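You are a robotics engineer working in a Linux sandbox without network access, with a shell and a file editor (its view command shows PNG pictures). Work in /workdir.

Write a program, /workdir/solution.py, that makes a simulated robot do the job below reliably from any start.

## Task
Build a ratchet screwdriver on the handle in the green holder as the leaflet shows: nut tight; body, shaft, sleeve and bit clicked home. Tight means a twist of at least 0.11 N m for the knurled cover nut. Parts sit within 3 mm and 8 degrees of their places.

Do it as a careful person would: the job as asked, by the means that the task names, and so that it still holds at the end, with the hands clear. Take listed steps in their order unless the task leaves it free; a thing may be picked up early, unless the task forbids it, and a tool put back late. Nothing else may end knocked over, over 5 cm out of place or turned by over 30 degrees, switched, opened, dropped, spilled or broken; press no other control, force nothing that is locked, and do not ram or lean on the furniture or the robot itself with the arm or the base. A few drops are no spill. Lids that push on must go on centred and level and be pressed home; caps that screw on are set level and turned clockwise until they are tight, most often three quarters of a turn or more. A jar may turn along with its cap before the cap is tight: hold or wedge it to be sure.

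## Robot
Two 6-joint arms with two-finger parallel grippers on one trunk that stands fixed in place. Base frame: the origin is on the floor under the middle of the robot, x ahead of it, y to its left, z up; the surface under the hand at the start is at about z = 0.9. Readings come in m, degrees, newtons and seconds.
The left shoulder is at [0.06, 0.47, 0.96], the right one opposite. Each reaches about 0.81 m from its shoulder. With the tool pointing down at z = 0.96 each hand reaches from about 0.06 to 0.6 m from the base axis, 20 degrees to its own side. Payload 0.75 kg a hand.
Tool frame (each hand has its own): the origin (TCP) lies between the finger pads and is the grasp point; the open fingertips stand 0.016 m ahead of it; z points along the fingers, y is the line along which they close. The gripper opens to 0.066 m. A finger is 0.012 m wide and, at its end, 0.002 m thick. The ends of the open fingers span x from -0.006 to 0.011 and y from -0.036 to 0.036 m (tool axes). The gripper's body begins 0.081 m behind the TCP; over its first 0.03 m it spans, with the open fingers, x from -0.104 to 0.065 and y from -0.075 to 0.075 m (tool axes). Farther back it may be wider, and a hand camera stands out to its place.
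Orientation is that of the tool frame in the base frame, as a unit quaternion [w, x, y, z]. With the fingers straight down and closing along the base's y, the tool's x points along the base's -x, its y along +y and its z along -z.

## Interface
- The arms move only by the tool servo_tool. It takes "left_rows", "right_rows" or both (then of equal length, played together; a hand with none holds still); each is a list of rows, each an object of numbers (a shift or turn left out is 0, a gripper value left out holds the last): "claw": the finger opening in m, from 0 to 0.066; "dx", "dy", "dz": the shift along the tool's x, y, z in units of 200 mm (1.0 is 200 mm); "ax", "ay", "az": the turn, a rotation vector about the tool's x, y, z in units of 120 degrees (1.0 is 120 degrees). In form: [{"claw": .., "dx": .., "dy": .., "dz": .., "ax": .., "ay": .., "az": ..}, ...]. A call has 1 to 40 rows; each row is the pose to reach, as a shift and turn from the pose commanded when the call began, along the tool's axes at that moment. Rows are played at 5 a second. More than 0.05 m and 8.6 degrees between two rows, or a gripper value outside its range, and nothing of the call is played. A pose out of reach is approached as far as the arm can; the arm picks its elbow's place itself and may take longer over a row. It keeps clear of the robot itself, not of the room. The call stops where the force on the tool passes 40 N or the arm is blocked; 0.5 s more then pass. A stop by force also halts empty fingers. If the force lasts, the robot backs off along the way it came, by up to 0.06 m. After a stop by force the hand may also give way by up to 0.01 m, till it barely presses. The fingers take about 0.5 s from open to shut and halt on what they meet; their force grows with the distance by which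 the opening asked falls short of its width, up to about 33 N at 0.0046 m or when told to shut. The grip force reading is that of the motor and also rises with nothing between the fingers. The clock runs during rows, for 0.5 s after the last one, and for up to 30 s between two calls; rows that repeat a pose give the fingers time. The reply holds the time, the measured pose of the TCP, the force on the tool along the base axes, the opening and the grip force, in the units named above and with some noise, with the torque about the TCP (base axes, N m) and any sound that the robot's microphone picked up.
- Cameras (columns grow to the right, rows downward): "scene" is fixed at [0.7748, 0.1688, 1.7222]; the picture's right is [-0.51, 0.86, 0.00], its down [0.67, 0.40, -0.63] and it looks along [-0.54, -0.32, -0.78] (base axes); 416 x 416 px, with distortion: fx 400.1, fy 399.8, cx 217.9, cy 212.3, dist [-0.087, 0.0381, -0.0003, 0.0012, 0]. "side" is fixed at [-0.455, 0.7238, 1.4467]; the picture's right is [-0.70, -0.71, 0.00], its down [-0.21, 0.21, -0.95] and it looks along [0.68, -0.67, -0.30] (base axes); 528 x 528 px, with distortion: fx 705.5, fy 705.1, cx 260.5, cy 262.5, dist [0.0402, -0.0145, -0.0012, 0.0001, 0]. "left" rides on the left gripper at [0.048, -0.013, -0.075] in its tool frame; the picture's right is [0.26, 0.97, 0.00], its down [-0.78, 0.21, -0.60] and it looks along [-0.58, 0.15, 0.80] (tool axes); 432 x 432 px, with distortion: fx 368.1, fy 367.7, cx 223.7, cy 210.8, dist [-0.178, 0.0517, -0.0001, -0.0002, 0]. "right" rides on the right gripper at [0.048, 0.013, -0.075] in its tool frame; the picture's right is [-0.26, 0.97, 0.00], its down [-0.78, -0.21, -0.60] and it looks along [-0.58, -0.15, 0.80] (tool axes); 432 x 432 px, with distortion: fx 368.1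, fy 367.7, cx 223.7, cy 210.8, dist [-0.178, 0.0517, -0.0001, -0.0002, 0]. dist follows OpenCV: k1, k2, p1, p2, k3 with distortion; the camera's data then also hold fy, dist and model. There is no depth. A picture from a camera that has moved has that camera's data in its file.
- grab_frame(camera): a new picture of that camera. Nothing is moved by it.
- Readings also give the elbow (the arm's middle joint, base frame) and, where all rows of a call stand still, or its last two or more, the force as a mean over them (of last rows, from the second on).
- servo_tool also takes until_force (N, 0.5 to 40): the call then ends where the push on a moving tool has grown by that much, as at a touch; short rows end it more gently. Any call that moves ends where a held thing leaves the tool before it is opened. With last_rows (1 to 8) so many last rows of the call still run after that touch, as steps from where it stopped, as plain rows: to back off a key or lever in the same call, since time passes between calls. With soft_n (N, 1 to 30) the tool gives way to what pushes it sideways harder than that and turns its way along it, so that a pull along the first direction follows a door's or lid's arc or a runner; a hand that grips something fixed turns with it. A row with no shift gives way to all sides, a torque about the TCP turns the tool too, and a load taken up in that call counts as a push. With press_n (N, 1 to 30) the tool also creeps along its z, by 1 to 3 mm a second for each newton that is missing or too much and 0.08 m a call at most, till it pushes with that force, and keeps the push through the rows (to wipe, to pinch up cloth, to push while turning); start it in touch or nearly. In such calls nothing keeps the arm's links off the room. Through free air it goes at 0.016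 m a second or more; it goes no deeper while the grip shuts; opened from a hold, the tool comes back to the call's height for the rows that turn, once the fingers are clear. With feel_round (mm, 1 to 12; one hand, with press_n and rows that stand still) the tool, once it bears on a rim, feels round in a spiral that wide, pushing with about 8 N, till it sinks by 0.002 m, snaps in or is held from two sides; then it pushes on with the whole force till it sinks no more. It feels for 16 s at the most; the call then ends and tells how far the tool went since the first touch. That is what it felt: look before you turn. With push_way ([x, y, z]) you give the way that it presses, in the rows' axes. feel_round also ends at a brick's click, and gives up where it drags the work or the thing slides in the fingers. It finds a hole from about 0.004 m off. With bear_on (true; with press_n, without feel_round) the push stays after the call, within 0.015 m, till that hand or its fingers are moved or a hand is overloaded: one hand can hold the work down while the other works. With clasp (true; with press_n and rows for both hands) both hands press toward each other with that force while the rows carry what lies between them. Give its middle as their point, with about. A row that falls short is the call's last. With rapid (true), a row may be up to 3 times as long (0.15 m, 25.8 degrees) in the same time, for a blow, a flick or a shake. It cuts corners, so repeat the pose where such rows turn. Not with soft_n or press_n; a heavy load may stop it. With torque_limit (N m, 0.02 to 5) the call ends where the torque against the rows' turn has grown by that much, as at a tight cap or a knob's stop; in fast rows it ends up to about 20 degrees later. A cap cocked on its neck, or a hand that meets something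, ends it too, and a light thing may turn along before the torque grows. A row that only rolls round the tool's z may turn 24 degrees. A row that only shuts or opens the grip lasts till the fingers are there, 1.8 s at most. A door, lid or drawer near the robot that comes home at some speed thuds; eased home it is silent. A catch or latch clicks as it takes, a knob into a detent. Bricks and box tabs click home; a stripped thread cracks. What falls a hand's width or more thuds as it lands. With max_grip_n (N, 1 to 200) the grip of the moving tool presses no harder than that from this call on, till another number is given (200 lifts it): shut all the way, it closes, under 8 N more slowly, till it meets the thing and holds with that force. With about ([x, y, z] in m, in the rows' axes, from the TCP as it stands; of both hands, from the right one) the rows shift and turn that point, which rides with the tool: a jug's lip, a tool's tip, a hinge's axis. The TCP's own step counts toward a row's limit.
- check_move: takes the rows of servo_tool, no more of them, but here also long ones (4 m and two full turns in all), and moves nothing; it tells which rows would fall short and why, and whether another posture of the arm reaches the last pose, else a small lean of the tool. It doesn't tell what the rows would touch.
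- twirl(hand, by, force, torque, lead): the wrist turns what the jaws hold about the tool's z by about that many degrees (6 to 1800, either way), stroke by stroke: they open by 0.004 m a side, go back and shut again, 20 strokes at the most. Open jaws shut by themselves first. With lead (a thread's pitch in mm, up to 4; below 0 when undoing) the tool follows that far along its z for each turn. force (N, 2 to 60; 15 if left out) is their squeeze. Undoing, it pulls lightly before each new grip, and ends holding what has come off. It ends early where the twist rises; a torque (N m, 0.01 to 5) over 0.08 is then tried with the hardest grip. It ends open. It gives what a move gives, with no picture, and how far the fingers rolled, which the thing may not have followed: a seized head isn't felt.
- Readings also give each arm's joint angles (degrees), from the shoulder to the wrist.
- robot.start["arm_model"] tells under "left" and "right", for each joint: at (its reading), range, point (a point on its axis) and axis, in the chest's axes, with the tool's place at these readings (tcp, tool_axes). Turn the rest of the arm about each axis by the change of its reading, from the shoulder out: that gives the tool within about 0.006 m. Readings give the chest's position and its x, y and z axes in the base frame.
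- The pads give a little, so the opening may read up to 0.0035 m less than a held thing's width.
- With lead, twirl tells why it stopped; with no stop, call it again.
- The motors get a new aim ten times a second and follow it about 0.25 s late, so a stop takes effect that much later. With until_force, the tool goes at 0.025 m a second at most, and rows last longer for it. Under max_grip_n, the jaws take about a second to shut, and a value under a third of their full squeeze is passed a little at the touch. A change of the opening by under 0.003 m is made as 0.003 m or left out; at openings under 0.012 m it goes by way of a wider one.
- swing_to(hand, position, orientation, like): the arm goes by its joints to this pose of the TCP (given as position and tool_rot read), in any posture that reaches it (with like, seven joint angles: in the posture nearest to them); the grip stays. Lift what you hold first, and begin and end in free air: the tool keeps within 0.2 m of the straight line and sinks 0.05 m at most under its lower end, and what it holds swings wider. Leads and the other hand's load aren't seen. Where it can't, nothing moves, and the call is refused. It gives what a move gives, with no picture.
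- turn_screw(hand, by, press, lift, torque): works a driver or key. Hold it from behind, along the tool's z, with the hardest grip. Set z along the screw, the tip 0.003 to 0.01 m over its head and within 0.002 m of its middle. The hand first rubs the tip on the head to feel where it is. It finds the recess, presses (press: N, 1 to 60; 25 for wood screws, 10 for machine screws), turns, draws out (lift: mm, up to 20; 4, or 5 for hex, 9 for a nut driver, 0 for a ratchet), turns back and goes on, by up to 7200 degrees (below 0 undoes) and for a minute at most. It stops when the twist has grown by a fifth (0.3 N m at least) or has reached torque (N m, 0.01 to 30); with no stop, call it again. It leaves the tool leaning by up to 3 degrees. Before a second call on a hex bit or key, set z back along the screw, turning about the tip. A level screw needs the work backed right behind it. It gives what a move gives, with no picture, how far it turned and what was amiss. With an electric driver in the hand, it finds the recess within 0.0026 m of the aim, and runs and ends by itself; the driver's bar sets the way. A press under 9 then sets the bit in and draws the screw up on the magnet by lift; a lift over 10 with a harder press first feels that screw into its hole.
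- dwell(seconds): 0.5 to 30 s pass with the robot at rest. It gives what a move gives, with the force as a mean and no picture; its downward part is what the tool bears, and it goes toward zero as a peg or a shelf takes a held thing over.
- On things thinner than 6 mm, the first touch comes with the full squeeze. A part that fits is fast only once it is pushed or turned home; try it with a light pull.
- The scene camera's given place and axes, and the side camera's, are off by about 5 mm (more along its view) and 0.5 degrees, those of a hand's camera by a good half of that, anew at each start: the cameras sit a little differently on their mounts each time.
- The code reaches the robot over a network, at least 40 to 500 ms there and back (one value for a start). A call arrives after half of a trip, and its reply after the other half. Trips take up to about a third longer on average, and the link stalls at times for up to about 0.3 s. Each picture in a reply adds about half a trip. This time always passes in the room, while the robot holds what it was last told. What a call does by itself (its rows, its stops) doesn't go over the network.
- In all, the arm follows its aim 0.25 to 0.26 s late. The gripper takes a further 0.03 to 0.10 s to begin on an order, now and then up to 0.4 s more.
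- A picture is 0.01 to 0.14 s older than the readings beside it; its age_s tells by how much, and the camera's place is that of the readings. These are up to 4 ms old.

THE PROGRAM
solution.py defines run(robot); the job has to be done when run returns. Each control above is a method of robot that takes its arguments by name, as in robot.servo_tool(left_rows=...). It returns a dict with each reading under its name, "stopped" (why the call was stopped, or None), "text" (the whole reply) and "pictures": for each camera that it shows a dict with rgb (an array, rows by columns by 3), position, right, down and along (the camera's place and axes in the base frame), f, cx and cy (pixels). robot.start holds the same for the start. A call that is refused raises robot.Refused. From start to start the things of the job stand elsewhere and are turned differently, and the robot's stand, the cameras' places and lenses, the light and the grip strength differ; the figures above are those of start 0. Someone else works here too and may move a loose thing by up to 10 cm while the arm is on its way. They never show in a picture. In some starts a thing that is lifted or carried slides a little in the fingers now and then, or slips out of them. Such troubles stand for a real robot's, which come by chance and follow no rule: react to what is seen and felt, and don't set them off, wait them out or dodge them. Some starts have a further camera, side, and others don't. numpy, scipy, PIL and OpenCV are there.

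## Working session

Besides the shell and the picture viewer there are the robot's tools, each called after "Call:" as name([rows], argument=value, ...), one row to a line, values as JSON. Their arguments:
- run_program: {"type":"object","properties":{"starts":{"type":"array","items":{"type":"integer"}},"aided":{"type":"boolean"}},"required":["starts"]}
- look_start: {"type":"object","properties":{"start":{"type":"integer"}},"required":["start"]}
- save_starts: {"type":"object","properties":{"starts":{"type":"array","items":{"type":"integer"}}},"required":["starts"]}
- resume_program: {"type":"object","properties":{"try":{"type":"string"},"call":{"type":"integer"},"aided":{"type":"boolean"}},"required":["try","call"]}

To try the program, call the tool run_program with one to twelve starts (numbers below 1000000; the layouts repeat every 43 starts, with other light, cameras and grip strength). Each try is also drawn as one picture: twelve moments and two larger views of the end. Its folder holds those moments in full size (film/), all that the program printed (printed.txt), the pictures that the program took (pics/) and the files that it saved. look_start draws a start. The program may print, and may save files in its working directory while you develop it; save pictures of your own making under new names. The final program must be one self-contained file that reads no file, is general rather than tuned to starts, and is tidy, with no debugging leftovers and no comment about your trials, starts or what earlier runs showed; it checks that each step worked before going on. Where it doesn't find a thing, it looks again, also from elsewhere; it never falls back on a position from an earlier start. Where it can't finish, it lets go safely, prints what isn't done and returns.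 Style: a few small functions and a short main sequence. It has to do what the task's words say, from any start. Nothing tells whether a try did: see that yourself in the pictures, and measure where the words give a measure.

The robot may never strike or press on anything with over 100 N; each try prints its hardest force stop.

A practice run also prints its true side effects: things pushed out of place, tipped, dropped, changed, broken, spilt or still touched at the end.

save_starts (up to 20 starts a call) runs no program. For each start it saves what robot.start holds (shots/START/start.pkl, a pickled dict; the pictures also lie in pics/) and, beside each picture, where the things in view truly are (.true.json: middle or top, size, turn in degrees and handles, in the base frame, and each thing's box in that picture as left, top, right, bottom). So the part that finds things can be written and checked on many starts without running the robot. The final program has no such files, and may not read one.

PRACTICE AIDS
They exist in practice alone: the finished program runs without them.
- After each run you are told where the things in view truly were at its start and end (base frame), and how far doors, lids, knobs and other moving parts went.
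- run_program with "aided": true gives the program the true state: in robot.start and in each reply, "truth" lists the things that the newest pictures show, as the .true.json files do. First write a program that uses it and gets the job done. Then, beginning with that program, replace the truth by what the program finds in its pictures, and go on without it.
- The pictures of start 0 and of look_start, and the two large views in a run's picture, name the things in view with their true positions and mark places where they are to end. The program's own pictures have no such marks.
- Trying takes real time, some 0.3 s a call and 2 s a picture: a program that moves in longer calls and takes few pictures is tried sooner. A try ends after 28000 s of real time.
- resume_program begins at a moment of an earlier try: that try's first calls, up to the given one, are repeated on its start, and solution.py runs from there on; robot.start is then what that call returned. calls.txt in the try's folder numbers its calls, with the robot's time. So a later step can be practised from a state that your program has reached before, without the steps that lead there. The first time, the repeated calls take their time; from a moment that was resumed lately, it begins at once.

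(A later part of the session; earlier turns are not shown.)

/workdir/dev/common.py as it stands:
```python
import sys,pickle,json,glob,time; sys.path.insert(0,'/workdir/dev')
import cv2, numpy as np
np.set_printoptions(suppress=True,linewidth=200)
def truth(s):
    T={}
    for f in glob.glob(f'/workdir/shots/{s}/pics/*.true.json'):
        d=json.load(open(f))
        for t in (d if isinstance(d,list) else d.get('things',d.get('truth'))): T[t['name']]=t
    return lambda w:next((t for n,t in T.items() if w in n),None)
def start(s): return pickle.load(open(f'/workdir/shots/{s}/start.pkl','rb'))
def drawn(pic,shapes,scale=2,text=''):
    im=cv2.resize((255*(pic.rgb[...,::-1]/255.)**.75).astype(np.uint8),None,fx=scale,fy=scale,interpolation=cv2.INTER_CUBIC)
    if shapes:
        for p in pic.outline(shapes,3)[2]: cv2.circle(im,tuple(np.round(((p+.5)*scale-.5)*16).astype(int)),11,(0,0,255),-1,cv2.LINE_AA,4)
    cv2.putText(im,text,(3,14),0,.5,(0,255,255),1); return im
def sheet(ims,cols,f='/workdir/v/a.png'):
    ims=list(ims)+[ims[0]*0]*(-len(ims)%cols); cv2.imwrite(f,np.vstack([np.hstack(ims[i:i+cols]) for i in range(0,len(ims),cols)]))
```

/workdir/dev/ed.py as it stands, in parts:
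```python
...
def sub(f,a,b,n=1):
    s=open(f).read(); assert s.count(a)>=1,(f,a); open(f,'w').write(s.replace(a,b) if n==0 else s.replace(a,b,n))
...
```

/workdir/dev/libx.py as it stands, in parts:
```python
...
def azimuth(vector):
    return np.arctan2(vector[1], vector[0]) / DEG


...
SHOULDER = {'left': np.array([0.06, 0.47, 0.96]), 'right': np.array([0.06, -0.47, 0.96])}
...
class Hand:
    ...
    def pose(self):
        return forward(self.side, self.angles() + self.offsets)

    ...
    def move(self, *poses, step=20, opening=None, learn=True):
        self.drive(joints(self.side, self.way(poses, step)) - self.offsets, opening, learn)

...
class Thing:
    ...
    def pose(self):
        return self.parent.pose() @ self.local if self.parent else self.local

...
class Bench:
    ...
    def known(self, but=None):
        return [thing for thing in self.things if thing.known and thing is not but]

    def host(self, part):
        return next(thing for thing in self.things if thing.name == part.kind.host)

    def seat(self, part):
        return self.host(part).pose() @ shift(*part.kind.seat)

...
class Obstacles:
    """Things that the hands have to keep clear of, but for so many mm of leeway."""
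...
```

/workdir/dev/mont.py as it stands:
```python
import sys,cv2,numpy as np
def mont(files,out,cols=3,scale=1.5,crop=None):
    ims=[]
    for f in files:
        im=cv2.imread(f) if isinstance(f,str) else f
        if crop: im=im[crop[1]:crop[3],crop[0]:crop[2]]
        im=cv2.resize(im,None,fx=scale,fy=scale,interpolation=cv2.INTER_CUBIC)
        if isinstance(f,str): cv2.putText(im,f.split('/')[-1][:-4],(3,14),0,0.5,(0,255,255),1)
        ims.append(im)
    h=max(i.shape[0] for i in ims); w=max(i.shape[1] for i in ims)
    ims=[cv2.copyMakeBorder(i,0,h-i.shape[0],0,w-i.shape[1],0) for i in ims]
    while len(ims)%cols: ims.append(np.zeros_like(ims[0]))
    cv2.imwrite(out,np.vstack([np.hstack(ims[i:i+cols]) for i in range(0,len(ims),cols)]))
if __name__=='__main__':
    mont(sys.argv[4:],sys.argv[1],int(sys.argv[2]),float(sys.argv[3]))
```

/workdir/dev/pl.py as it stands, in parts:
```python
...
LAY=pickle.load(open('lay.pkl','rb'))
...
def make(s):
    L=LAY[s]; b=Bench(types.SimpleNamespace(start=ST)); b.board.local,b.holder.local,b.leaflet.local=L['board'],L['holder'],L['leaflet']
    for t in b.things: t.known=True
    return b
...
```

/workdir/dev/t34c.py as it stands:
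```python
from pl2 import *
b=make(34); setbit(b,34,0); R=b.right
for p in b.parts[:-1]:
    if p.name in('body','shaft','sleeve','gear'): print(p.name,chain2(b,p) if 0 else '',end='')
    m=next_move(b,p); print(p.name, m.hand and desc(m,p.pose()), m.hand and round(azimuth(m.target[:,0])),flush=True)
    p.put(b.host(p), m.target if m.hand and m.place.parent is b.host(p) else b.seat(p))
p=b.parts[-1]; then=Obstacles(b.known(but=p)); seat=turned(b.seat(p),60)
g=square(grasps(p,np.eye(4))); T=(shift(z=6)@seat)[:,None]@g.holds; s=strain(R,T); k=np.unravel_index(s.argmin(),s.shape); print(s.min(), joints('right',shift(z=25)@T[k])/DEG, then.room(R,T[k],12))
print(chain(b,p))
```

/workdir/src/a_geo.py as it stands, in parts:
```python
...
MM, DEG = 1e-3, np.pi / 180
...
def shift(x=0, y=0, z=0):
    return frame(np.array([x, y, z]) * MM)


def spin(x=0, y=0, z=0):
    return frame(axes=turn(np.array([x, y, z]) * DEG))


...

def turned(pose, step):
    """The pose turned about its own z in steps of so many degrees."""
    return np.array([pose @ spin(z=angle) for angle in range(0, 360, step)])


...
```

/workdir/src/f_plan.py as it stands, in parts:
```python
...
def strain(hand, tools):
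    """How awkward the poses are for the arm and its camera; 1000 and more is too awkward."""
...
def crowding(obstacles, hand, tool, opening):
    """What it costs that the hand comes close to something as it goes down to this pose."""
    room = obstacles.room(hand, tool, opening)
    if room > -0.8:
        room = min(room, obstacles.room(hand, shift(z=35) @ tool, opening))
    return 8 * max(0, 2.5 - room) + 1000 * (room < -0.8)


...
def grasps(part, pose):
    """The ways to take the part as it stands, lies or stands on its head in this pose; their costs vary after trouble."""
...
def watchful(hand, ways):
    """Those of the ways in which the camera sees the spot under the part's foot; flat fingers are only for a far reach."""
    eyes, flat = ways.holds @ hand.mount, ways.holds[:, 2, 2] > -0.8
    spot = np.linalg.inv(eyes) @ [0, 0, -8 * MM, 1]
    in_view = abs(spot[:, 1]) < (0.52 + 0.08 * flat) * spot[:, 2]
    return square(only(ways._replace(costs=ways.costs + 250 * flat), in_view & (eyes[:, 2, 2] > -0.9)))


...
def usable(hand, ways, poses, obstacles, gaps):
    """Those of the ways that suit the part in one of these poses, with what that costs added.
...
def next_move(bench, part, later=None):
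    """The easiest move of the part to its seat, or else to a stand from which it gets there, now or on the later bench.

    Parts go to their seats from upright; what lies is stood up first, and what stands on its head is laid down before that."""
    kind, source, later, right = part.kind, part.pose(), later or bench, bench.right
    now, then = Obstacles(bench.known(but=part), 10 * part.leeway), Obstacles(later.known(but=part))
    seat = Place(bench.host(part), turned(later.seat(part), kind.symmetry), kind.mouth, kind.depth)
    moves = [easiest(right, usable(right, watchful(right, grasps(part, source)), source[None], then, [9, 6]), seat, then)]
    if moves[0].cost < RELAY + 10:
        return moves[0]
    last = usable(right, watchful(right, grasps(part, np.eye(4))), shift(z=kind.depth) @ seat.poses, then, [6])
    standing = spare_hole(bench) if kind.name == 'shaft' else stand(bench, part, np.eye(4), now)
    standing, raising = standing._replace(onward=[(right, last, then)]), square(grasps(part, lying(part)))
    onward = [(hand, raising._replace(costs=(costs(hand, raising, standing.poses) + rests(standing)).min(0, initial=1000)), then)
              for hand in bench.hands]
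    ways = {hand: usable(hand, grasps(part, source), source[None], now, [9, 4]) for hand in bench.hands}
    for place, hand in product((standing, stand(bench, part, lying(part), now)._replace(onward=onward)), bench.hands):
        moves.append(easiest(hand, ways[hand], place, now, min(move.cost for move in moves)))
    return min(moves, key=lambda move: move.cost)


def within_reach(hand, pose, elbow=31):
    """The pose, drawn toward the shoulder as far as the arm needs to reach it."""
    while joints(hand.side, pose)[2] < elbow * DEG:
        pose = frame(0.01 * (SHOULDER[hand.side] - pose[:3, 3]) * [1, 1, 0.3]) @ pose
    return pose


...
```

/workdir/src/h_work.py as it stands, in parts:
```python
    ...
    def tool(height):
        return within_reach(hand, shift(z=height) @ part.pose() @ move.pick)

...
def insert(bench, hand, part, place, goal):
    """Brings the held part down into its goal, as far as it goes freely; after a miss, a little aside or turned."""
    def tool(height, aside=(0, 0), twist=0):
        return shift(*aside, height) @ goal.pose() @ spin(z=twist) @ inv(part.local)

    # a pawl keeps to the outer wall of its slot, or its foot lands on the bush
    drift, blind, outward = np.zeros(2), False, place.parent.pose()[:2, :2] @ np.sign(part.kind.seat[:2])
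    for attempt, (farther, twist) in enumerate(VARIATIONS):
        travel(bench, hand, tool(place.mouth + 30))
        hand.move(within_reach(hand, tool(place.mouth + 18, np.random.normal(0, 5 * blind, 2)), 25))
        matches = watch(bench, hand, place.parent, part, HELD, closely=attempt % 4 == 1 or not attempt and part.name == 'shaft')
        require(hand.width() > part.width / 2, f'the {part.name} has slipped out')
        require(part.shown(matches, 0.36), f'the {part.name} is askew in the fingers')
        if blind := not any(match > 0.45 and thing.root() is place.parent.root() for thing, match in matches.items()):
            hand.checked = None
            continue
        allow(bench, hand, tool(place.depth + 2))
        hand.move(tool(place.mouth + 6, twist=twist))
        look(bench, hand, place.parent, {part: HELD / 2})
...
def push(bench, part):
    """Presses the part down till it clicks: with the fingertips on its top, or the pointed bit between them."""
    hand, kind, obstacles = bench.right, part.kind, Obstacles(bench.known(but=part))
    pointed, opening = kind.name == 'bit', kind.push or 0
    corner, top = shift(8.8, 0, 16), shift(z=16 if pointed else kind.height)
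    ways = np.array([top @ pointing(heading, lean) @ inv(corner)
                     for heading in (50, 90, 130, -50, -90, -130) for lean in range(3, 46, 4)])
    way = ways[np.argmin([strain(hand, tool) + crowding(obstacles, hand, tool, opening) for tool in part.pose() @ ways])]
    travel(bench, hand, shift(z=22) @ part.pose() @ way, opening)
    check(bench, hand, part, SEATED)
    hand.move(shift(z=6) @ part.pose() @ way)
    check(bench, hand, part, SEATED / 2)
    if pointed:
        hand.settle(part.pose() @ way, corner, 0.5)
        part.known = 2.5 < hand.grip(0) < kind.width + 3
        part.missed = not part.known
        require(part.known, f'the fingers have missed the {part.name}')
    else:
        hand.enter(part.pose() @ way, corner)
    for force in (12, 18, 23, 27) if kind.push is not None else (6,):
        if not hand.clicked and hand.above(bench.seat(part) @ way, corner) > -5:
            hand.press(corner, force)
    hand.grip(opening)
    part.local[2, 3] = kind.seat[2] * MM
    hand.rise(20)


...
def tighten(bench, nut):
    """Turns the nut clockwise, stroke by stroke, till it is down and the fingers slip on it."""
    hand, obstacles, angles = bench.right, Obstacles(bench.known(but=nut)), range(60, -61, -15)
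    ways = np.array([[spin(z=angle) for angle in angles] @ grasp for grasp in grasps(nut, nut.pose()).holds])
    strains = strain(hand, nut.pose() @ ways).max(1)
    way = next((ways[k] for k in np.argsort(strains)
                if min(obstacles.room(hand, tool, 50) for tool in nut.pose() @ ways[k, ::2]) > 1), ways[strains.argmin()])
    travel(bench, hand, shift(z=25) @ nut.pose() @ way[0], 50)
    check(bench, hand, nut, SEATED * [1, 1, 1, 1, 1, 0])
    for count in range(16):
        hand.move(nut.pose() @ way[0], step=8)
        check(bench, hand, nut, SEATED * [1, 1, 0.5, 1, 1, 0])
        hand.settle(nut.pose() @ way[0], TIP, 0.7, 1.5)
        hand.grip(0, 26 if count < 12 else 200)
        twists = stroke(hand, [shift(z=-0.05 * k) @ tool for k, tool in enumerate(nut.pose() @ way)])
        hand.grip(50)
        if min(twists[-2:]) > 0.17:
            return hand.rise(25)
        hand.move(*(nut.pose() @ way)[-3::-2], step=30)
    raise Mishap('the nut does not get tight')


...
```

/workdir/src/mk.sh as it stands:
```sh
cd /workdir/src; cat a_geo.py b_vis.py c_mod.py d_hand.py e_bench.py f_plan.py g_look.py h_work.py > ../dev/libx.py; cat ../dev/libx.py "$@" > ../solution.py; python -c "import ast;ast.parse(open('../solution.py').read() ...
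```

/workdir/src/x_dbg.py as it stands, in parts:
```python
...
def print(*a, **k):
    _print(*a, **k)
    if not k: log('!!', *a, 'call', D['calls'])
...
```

```bash
cd /workdir; ls shots/34/pics; python dev/mont.py v/a.png 2 1.3 shots/34/pics/*scene.png shots/34/pics/*right.png; cat dev/pl2.py; ls runs | grep -E "start(34|77|120)$"; cd dev; time python t34c.py
```

```text
000_left.json
000_left.png
000_left.true.json
000_right.json
000_right.png
000_right.true.json
000_scene.json
000_scene.png
000_scene.true.json
000_side.json
000_side.png
000_side.true.json
from pl import *
import os
def desc(m,src):
    lean=lambda t:np.arccos(-t[2,2])/DEG*np.sign(-t[2,0])
    return f"{m.hand.side[0].upper()}{m.cost:.0f}/{lean(src@m.pick):.0f}"+(f">{lean(m.target@m.hold):.0f}" if src[2,2]<.7 else '')+('' if m.place.mouth else ('b' if m.target[2,3]>.92 else 't')+('' if upright(m.target) else '_'))+('E' if abs(m.hold[2,1])>.7 else '')+('S' if abs(m.hold-m.pick).max()>1e-6 else '')
def chain(b,p):
    out=[]
    for k in range(5):
        m=next_move(b,p)
        if not m.hand: out.append('NONE'); break
        out.append(desc(m,p.pose())); p.put(m.place.parent or b.footing(m.target),m.target)
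        if p.parent is b.host(p): break
    p.parent,p.local=b.host(p),shift(*p.kind.seat)
    return ','.join(out)
def early(b):
    p=b.parts[-1]; later=b.finished(p); late=next_move(later,p)
    if late.cost<=200: return 'late%.0f'%late.cost
    m=next_move(b,p,later)
    if not m.hand or m.cost>=late.cost+20: return 'late%.0f/%.0f'%(late.cost,m.cost)
    d='%.0f:'%late.cost+desc(m,p.pose()); p.put(b.footing(m.target),m.target); return d
if __name__=='__main__':
  for s in map(int,sys.argv[2:]):
    if s not in LAY or LAY[s]['board'] is None or LAY[s]['bit'] is None: continue
    b=make(s); t0=time.time(); setbit(b,s,int(os.environ.get("FLIP",0))); e=early(b)
    if sys.argv[1]=='bit':
        for p in b.parts[:-1]: p.parent,p.local=b.host(p),shift(*p.kind.seat)
    line=[chain(b,p) for p in (b.parts[-1:] if sys.argv[1]=='bit' else b.parts)]
    print(s,' '.join(line[:-1]),'|',e,line[-1],'%.0fs'%(time.time()-t0),flush=True)
038_start34
body body L374/10b 60
bush R333/50 15
pawl 1 R336/55 45
pawl 2 R336/50 45
gear gear R352/60 45
collar R334/50 45
nut R346/50 15
shaft shaft R364/50 45
magnet R356/60 45
sleeve sleeve R354/60 45
1096.8827590790033 [ 44.52764999  36.43847612  31.59805979 -29.79047675  59.21311128  32.14424712] 4.322106907916123
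NONE
real	1m5.195s
user	0m54.233s
sys	0m8.470s
```

View /workdir/v/a.png

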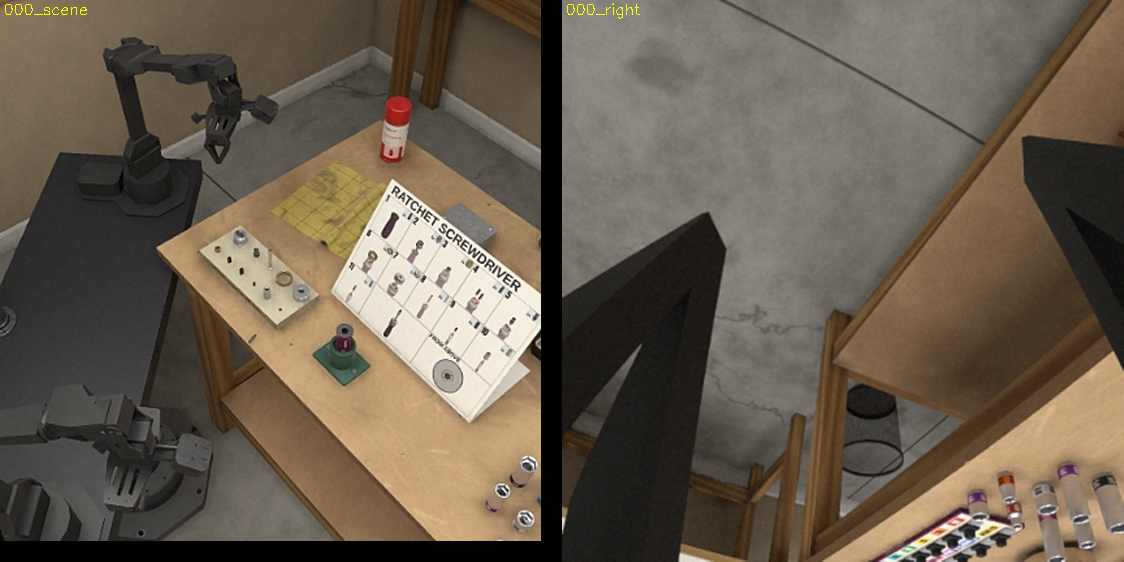

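```bash
cd /workdir/dev; cat pl.py; python - <<'E'
from pl import *
for s in sorted(LAY):
    b=make(s); h=b.holder.pose()[:3,3]
    print(s, h[:2].round(3), 'yaw %.0f'%azimuth(b.holder.pose()[:,0]), 'R %.3f L %.3f'%tuple(np.linalg.norm((h-SHOULDER[k])[:2]) for k in('right','left')), end=' | ' if s%2==0 else '\n')
E
```

```text
from common import *; from libx import *
import types
Hand.mount_error=lambda s:np.zeros(6)
LAY=pickle.load(open('lay.pkl','rb'))
for s in (24,37):
    G=pickle.load(open(f'/workdir/runs/029_start{s}/g.pkl','rb')); T={t['name']:t for g in G for t in g[5]}
    B=T['beige parts board']; LAY[s]['board']=frame([*B['centre'][:2],.925])@spin(z=B['yaw']+90); b=T.get('new cross-head bit'); LAY[s]['bit']=LAY[s]['bit'] or b and (b['centre'],b['yaw'])
LAY[34]["holder"]=frame([.596,-.069,.9])@spin(z=45); LAY[34]["leaflet"]=frame([.804,.011,.9])@spin(z=41)
ST=start(0)
def make(s):
    L=LAY[s]; b=Bench(types.SimpleNamespace(start=ST)); b.board.local,b.holder.local,b.leaflet.local=L['board'],L['holder'],L['leaflet']
    for t in b.things: t.known=True
    return b
def desc(m,src):
    lean=lambda t:np.arccos(-t[2,2])/DEG*np.sign(-t[2,0])
    return f"{m.hand.side[0].upper()}{m.cost:.0f}/{lean(src@m.grasp):.0f}"+(f">{lean(m.target@m.grasp):.0f}" if src[2,2]<.7 else '')+('' if m.place.mouth else 'b' if m.place.parent else 't')+('E' if m.width==25 else '')
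def chain(b,p):
    out=[]
    for k in range(4):
        try: m=next_move(b,p)
        except Mishap: out.append('NONE'); break
        out.append(desc(m,p.pose())); p.put(m.place.parent,m.target)
        if p.parent is b.host(p): break
    p.parent,p.local=b.host(p),shift(*p.kind.seat)
    return ','.join(out)
def early(b):
    p=b.parts[-1]
    try:
        m=next_move(b.finished(p),p)
        if m.cost<120: return 'late'
    except Mishap: pass
    try: m=next_move(b,p,b.finished(p))
    except Mishap: return 'NONE'
    d=desc(m,p.pose())
    if not m.place.mouth: p.put(m.place.parent,m.target)
    return d
def setbit(b,s,flip):
    c,y=LAY[s]['bit']; b.parts[-1].put(None,frame([*c[:2],.9])@spin(z=y-90+flip)@lying(b.parts[-1]))
if __name__=='__main__':
  for s in map(int,sys.argv[1:]):
    if LAY[s]['board'] is None or LAY[s]['bit'] is None: continue
    b=make(s); t0=time.time(); setbit(b,s,180); e=[early(b)]; setbit(b,s,0); e+=[early(b)]; line=[chain(b,p) for p in b.parts]+e
    print(s,' '.join(line[:10]),'|',*line[10:],'%.0fs'%(time.time()-t0),flush=True)
0 [ 0.37  -0.174] yaw -0 R 0.428 L 0.715 | 1 [ 0.423 -0.22 ] yaw 0 R 0.441 L 0.780
2 [ 0.423 -0.32 ] yaw 0 R 0.393 L 0.869 | 3 [ 0.373 -0.17 ] yaw 0 R 0.434 L 0.712
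4 [ 0.373 -0.22 ] yaw 0 R 0.401 L 0.758 | 5 [ 0.429 -0.12 ] yaw -0 R 0.508 L 0.696
6 [ 0.423 -0.22 ] yaw 0 R 0.441 L 0.780 | 7 [ 0.423 -0.22 ] yaw 0 R 0.441 L 0.780
8 [ 0.424 -0.174] yaw 0 R 0.469 L 0.740 | 9 [ 0.423 -0.22 ] yaw 0 R 0.441 L 0.780
10 [ 0.424 -0.114] yaw -0 R 0.509 L 0.688 | 11 [ 0.423 -0.22 ] yaw 0 R 0.441 L 0.780
12 [ 0.423 -0.22 ] yaw 0 R 0.441 L 0.780 | 13 [ 0.382 -0.156] yaw 3 R 0.449 L 0.704
14 [ 0.423 -0.22 ] yaw 0 R 0.441 L 0.780 | 15 [ 0.423 -0.22 ] yaw 0 R 0.441 L 0.780
16 [ 0.418 -0.18 ] yaw 2 R 0.461 L 0.742 | 17 [ 0.37  -0.157] yaw 1 R 0.441 L 0.699
18 [ 0.423 -0.22 ] yaw 0 R 0.441 L 0.780 | 19 [ 0.423 -0.22 ] yaw 0 R 0.441 L 0.780
20 [ 0.423 -0.27 ] yaw 0 R 0.414 L 0.824 | 21 [ 0.373 -0.17 ] yaw 0 R 0.434 L 0.712
22 [ 0.423 -0.22 ] yaw 0 R 0.441 L 0.780 | 23 [ 0.423 -0.22 ] yaw 0 R 0.441 L 0.780
24 [ 0.358 -0.084] yaw 0 R 0.488 L 0.629 | 25 [ 0.483 -0.115] yaw -0 R 0.553 L 0.722
26 [ 0.376 -0.185] yaw 1 R 0.425 L 0.728 | 27 [ 0.373 -0.17 ] yaw 0 R 0.434 L 0.712
28 [ 0.37 -0.18] yaw 0 R 0.425 L 0.720 | 29 [ 0.436 -0.054] yaw -18 R 0.561 L 0.645
30 [ 0.423 -0.27 ] yaw 0 R 0.414 L 0.824 | 31 [ 0.423 -0.22 ] yaw 0 R 0.441 L 0.780
32 [ 0.376 -0.162] yaw -0 R 0.441 L 0.707 | 33 [ 0.429 -0.073] yaw -1 R 0.543 L 0.656
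34 [ 0.596 -0.069] yaw 45 R 0.669 L 0.760 | 35 [ 0.376 -0.174] yaw 1 R 0.433 L 0.717
36 [ 0.37  -0.168] yaw 1 R 0.433 L 0.709 | 37 [ 0.46  -0.132] yaw 0 R 0.524 L 0.723
38 [ 0.376 -0.162] yaw 0 R 0.441 L 0.707 | 39 [ 0.376 -0.131] yaw -1 R 0.463 L 0.679
```

```bash
cd /workdir/src; PYTHONPATH=../dev python - <<'E'
from ed import *
sub('a_geo.py', '''def turned(pose, step):''', '''def flat(tools):
    """Whether the fingers lean so far that the camera looks nearly level; that is only for a far reach."""
    return tools[..., 2, 2] > -0.8


def turned(pose, step):''')
sub('f_plan.py', '''    """Those of the ways in which the camera sees the spot under the part's foot; flat fingers are only for a far reach."""
    eyes, flat = ways.holds @ hand.mount, ways.holds[:, 2, 2] > -0.8
''', '''    """Those of the ways in which the camera sees the spot under the part's foot."""
    eyes = ways.holds @ hand.mount
''')
sub('f_plan.py', '(0.52 + 0.08 * flat) * spot', '(0.52 + 0.08 * flat(ways.holds)) * spot')
sub('f_plan.py', 'ways.costs + 250 * flat)', 'ways.costs + 250 * flat(ways.holds))')
sub('f_plan.py', '''              for hand in bench.hands]
    ways = {''', '''              for hand in bench.hands]
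    onward.append((right, usable(right, watchful(right, raising), shift(z=kind.depth) @ seat.poses, then, [6]), then))
    ways = {''')
sub('h_work.py', '''        hand.move(within_reach(hand, tool(place.mouth + 18, np.random.normal(0, 5 * blind, 2)), 25))
''', '''        peek = np.random.normal(0, 5 * blind, 2) - 45 * flat(tool(0)) * tool(0)[:2, 2]
        hand.move(within_reach(hand, tool(place.mouth + 18, peek), 25))
''')
sub('h_work.py', '''for lean in range(3, 46, 4)])
    way = ways[np.argmin([strain(hand, tool) + crowding(obstacles, hand, tool, opening) for tool in part.pose() @ ways])]
''', '''for lean in range(3, 68, 4)])
    way = min(ways, key=lambda way: strain(hand, tool := part.pose() @ way) + crowding(obstacles, hand, tool, opening)
              + 250 * (tool[2, 2] > -0.7))
''')
sub('h_work.py', '''    hand, obstacles, angles = bench.right, Obstacles(bench.known(but=nut)), range(60, -61, -15)
    ways = np.array([[spin(z=angle) for angle in angles] @ grasp for grasp in grasps(nut, nut.pose()).holds])
    strains = strain(hand, nut.pose() @ ways).max(1)
''', '''    hand, obstacles = bench.right, Obstacles(bench.known(but=nut))
    for sweep in (120, 90, 60):
        turns = [spin(z=angle) for angle in np.linspace(sweep, -sweep, 9) / 2]
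        ways = np.array([turns @ grasp for grasp in grasps(nut, nut.pose()).holds])
        if (strains := strain(hand, nut.pose() @ ways).max(1)).min() < 1000:
            break
''')
sub('h_work.py', 'for count in range(16):\n        hand.move(nut', 'for count in range(2000 // sweep):\n        hand.move(nut')
sub('h_work.py', '26 if count < 12 else 200', '26 if count * sweep < 1440 else 200')
E
sh mk.sh x_dbg.py; cd ../dev; python - <<'E'
from pl import *
for s in (0,5,24,25,29,33,37,34):
    b=make(s)
    for p in b.parts[:7]: p.parent,p.local=b.host(p),shift(*p.kind.seat)
    nut=b.parts[6]; hand=b.right; out=[]
    for sweep in (120,90,60,45):
        turns = [spin(z=angle) for angle in np.linspace(sweep, -sweep, 9) / 2]
        ways = np.array([turns @ grasp for grasp in grasps(nut, nut.pose()).holds])
        st=strain(hand, nut.pose() @ ways).max(1); k=st.argmin(); out.append((sweep,round(st.min()),round(np.arccos(-ways[k,0,2,2])/DEG)))
    print(s,out)
E
time python pl2.py bit 34 33 29 25 0 5
```

```text
0 [(120, 5, 10), (90, 4, 10), (60, 3, 10), (45, 2, 10)]
5 [(120, 20, 25), (90, 13, 25), (60, 7, 20), (45, 7, 20)]
24 [(120, 15, 20), (90, 9, 20), (60, 6, 15), (45, 5, 15)]
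25 [(120, 45, 40), (90, 29, 40), (60, 20, 30), (45, 17, 30)]
29 [(120, 51, 45), (90, 33, 40), (60, 22, 35), (45, 20, 30)]
33 [(120, 38, 35), (90, 24, 35), (60, 16, 30), (45, 14, 25)]
37 [(120, 30, 25), (90, 19, 30), (60, 12, 25), (45, 11, 25)]
34 [(120, 1119, 10), (90, 1118, 10), (60, 63, 60), (45, 54, 60)]
34  | 425:L425/16>16t_ R310/20>-70 30s
25  | late199 L199/-25>65b,R57/35 21s
0  | 242:R227/0>0t_E R122/45>-45b,R12/20 39s
5  | 281:L300/-25>-25b_ L138/-45>45t,R40/30 27s
real	1m57.393s
user	1m41.474s
sys	0m13.170s
```

```bash
cd /workdir; ls runs | sed 's/.*start//; s/_.*//' | sort -n | uniq | tr '\n' ' '; echo; python - <<'E'
import os,re,collections
c=collections.defaultdict(list)
for d in sorted(os.listdir('runs')):
    m=re.match(r'(\d+)_start(\d+)$',d)
    if m and int(m[1])>=38: c[int(m[2])%43].append(int(m[1]))
print({k:c[k] for k in range(43)})
E
```

```text
0 1 2 3 4 5 6 7 8 9 10 11 12 14 15 16 17 18 19 20 21 22 23 24 25 26 27 28 29 30 31 32 33 34 35 37 44 45 46 47 48 49 50 51 52 53 54 55 56 57 58 59 60 61 62 63 64 65 66 67 68 69 70 71 72 73 74 75 76 78 79 80 81 82 86 87 88 91 93 94 96 97 99 100 107 114 119 123 
{0: [49], 1: [39, 44, 49], 2: [44, 50], 3: [47], 4: [47], 5: [44, 50], 6: [47], 7: [44, 50], 8: [47, 50], 9: [44], 10: [39, 40, 50], 11: [47, 50], 12: [47, 48, 49], 13: [39, 50], 14: [44, 50], 15: [47], 16: [47], 17: [47], 18: [47, 49], 19: [38, 47], 20: [44], 21: [49, 50], 22: [49], 23: [49], 24: [39], 25: [38, 39], 26: [38, 49], 27: [38, 44], 28: [38, 49, 50], 29: [38, 39, 44], 30: [38, 49], 31: [38, 39], 32: [38, 39, 43], 33: [38, 44, 47, 49, 50], 34: [38], 35: [38, 49], 36: [39, 40], 37: [39, 40, 41, 42, 44, 45, 46, 50], 38: [39, 40, 43], 39: [39, 44], 40: [], 41: [], 42: []}
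```

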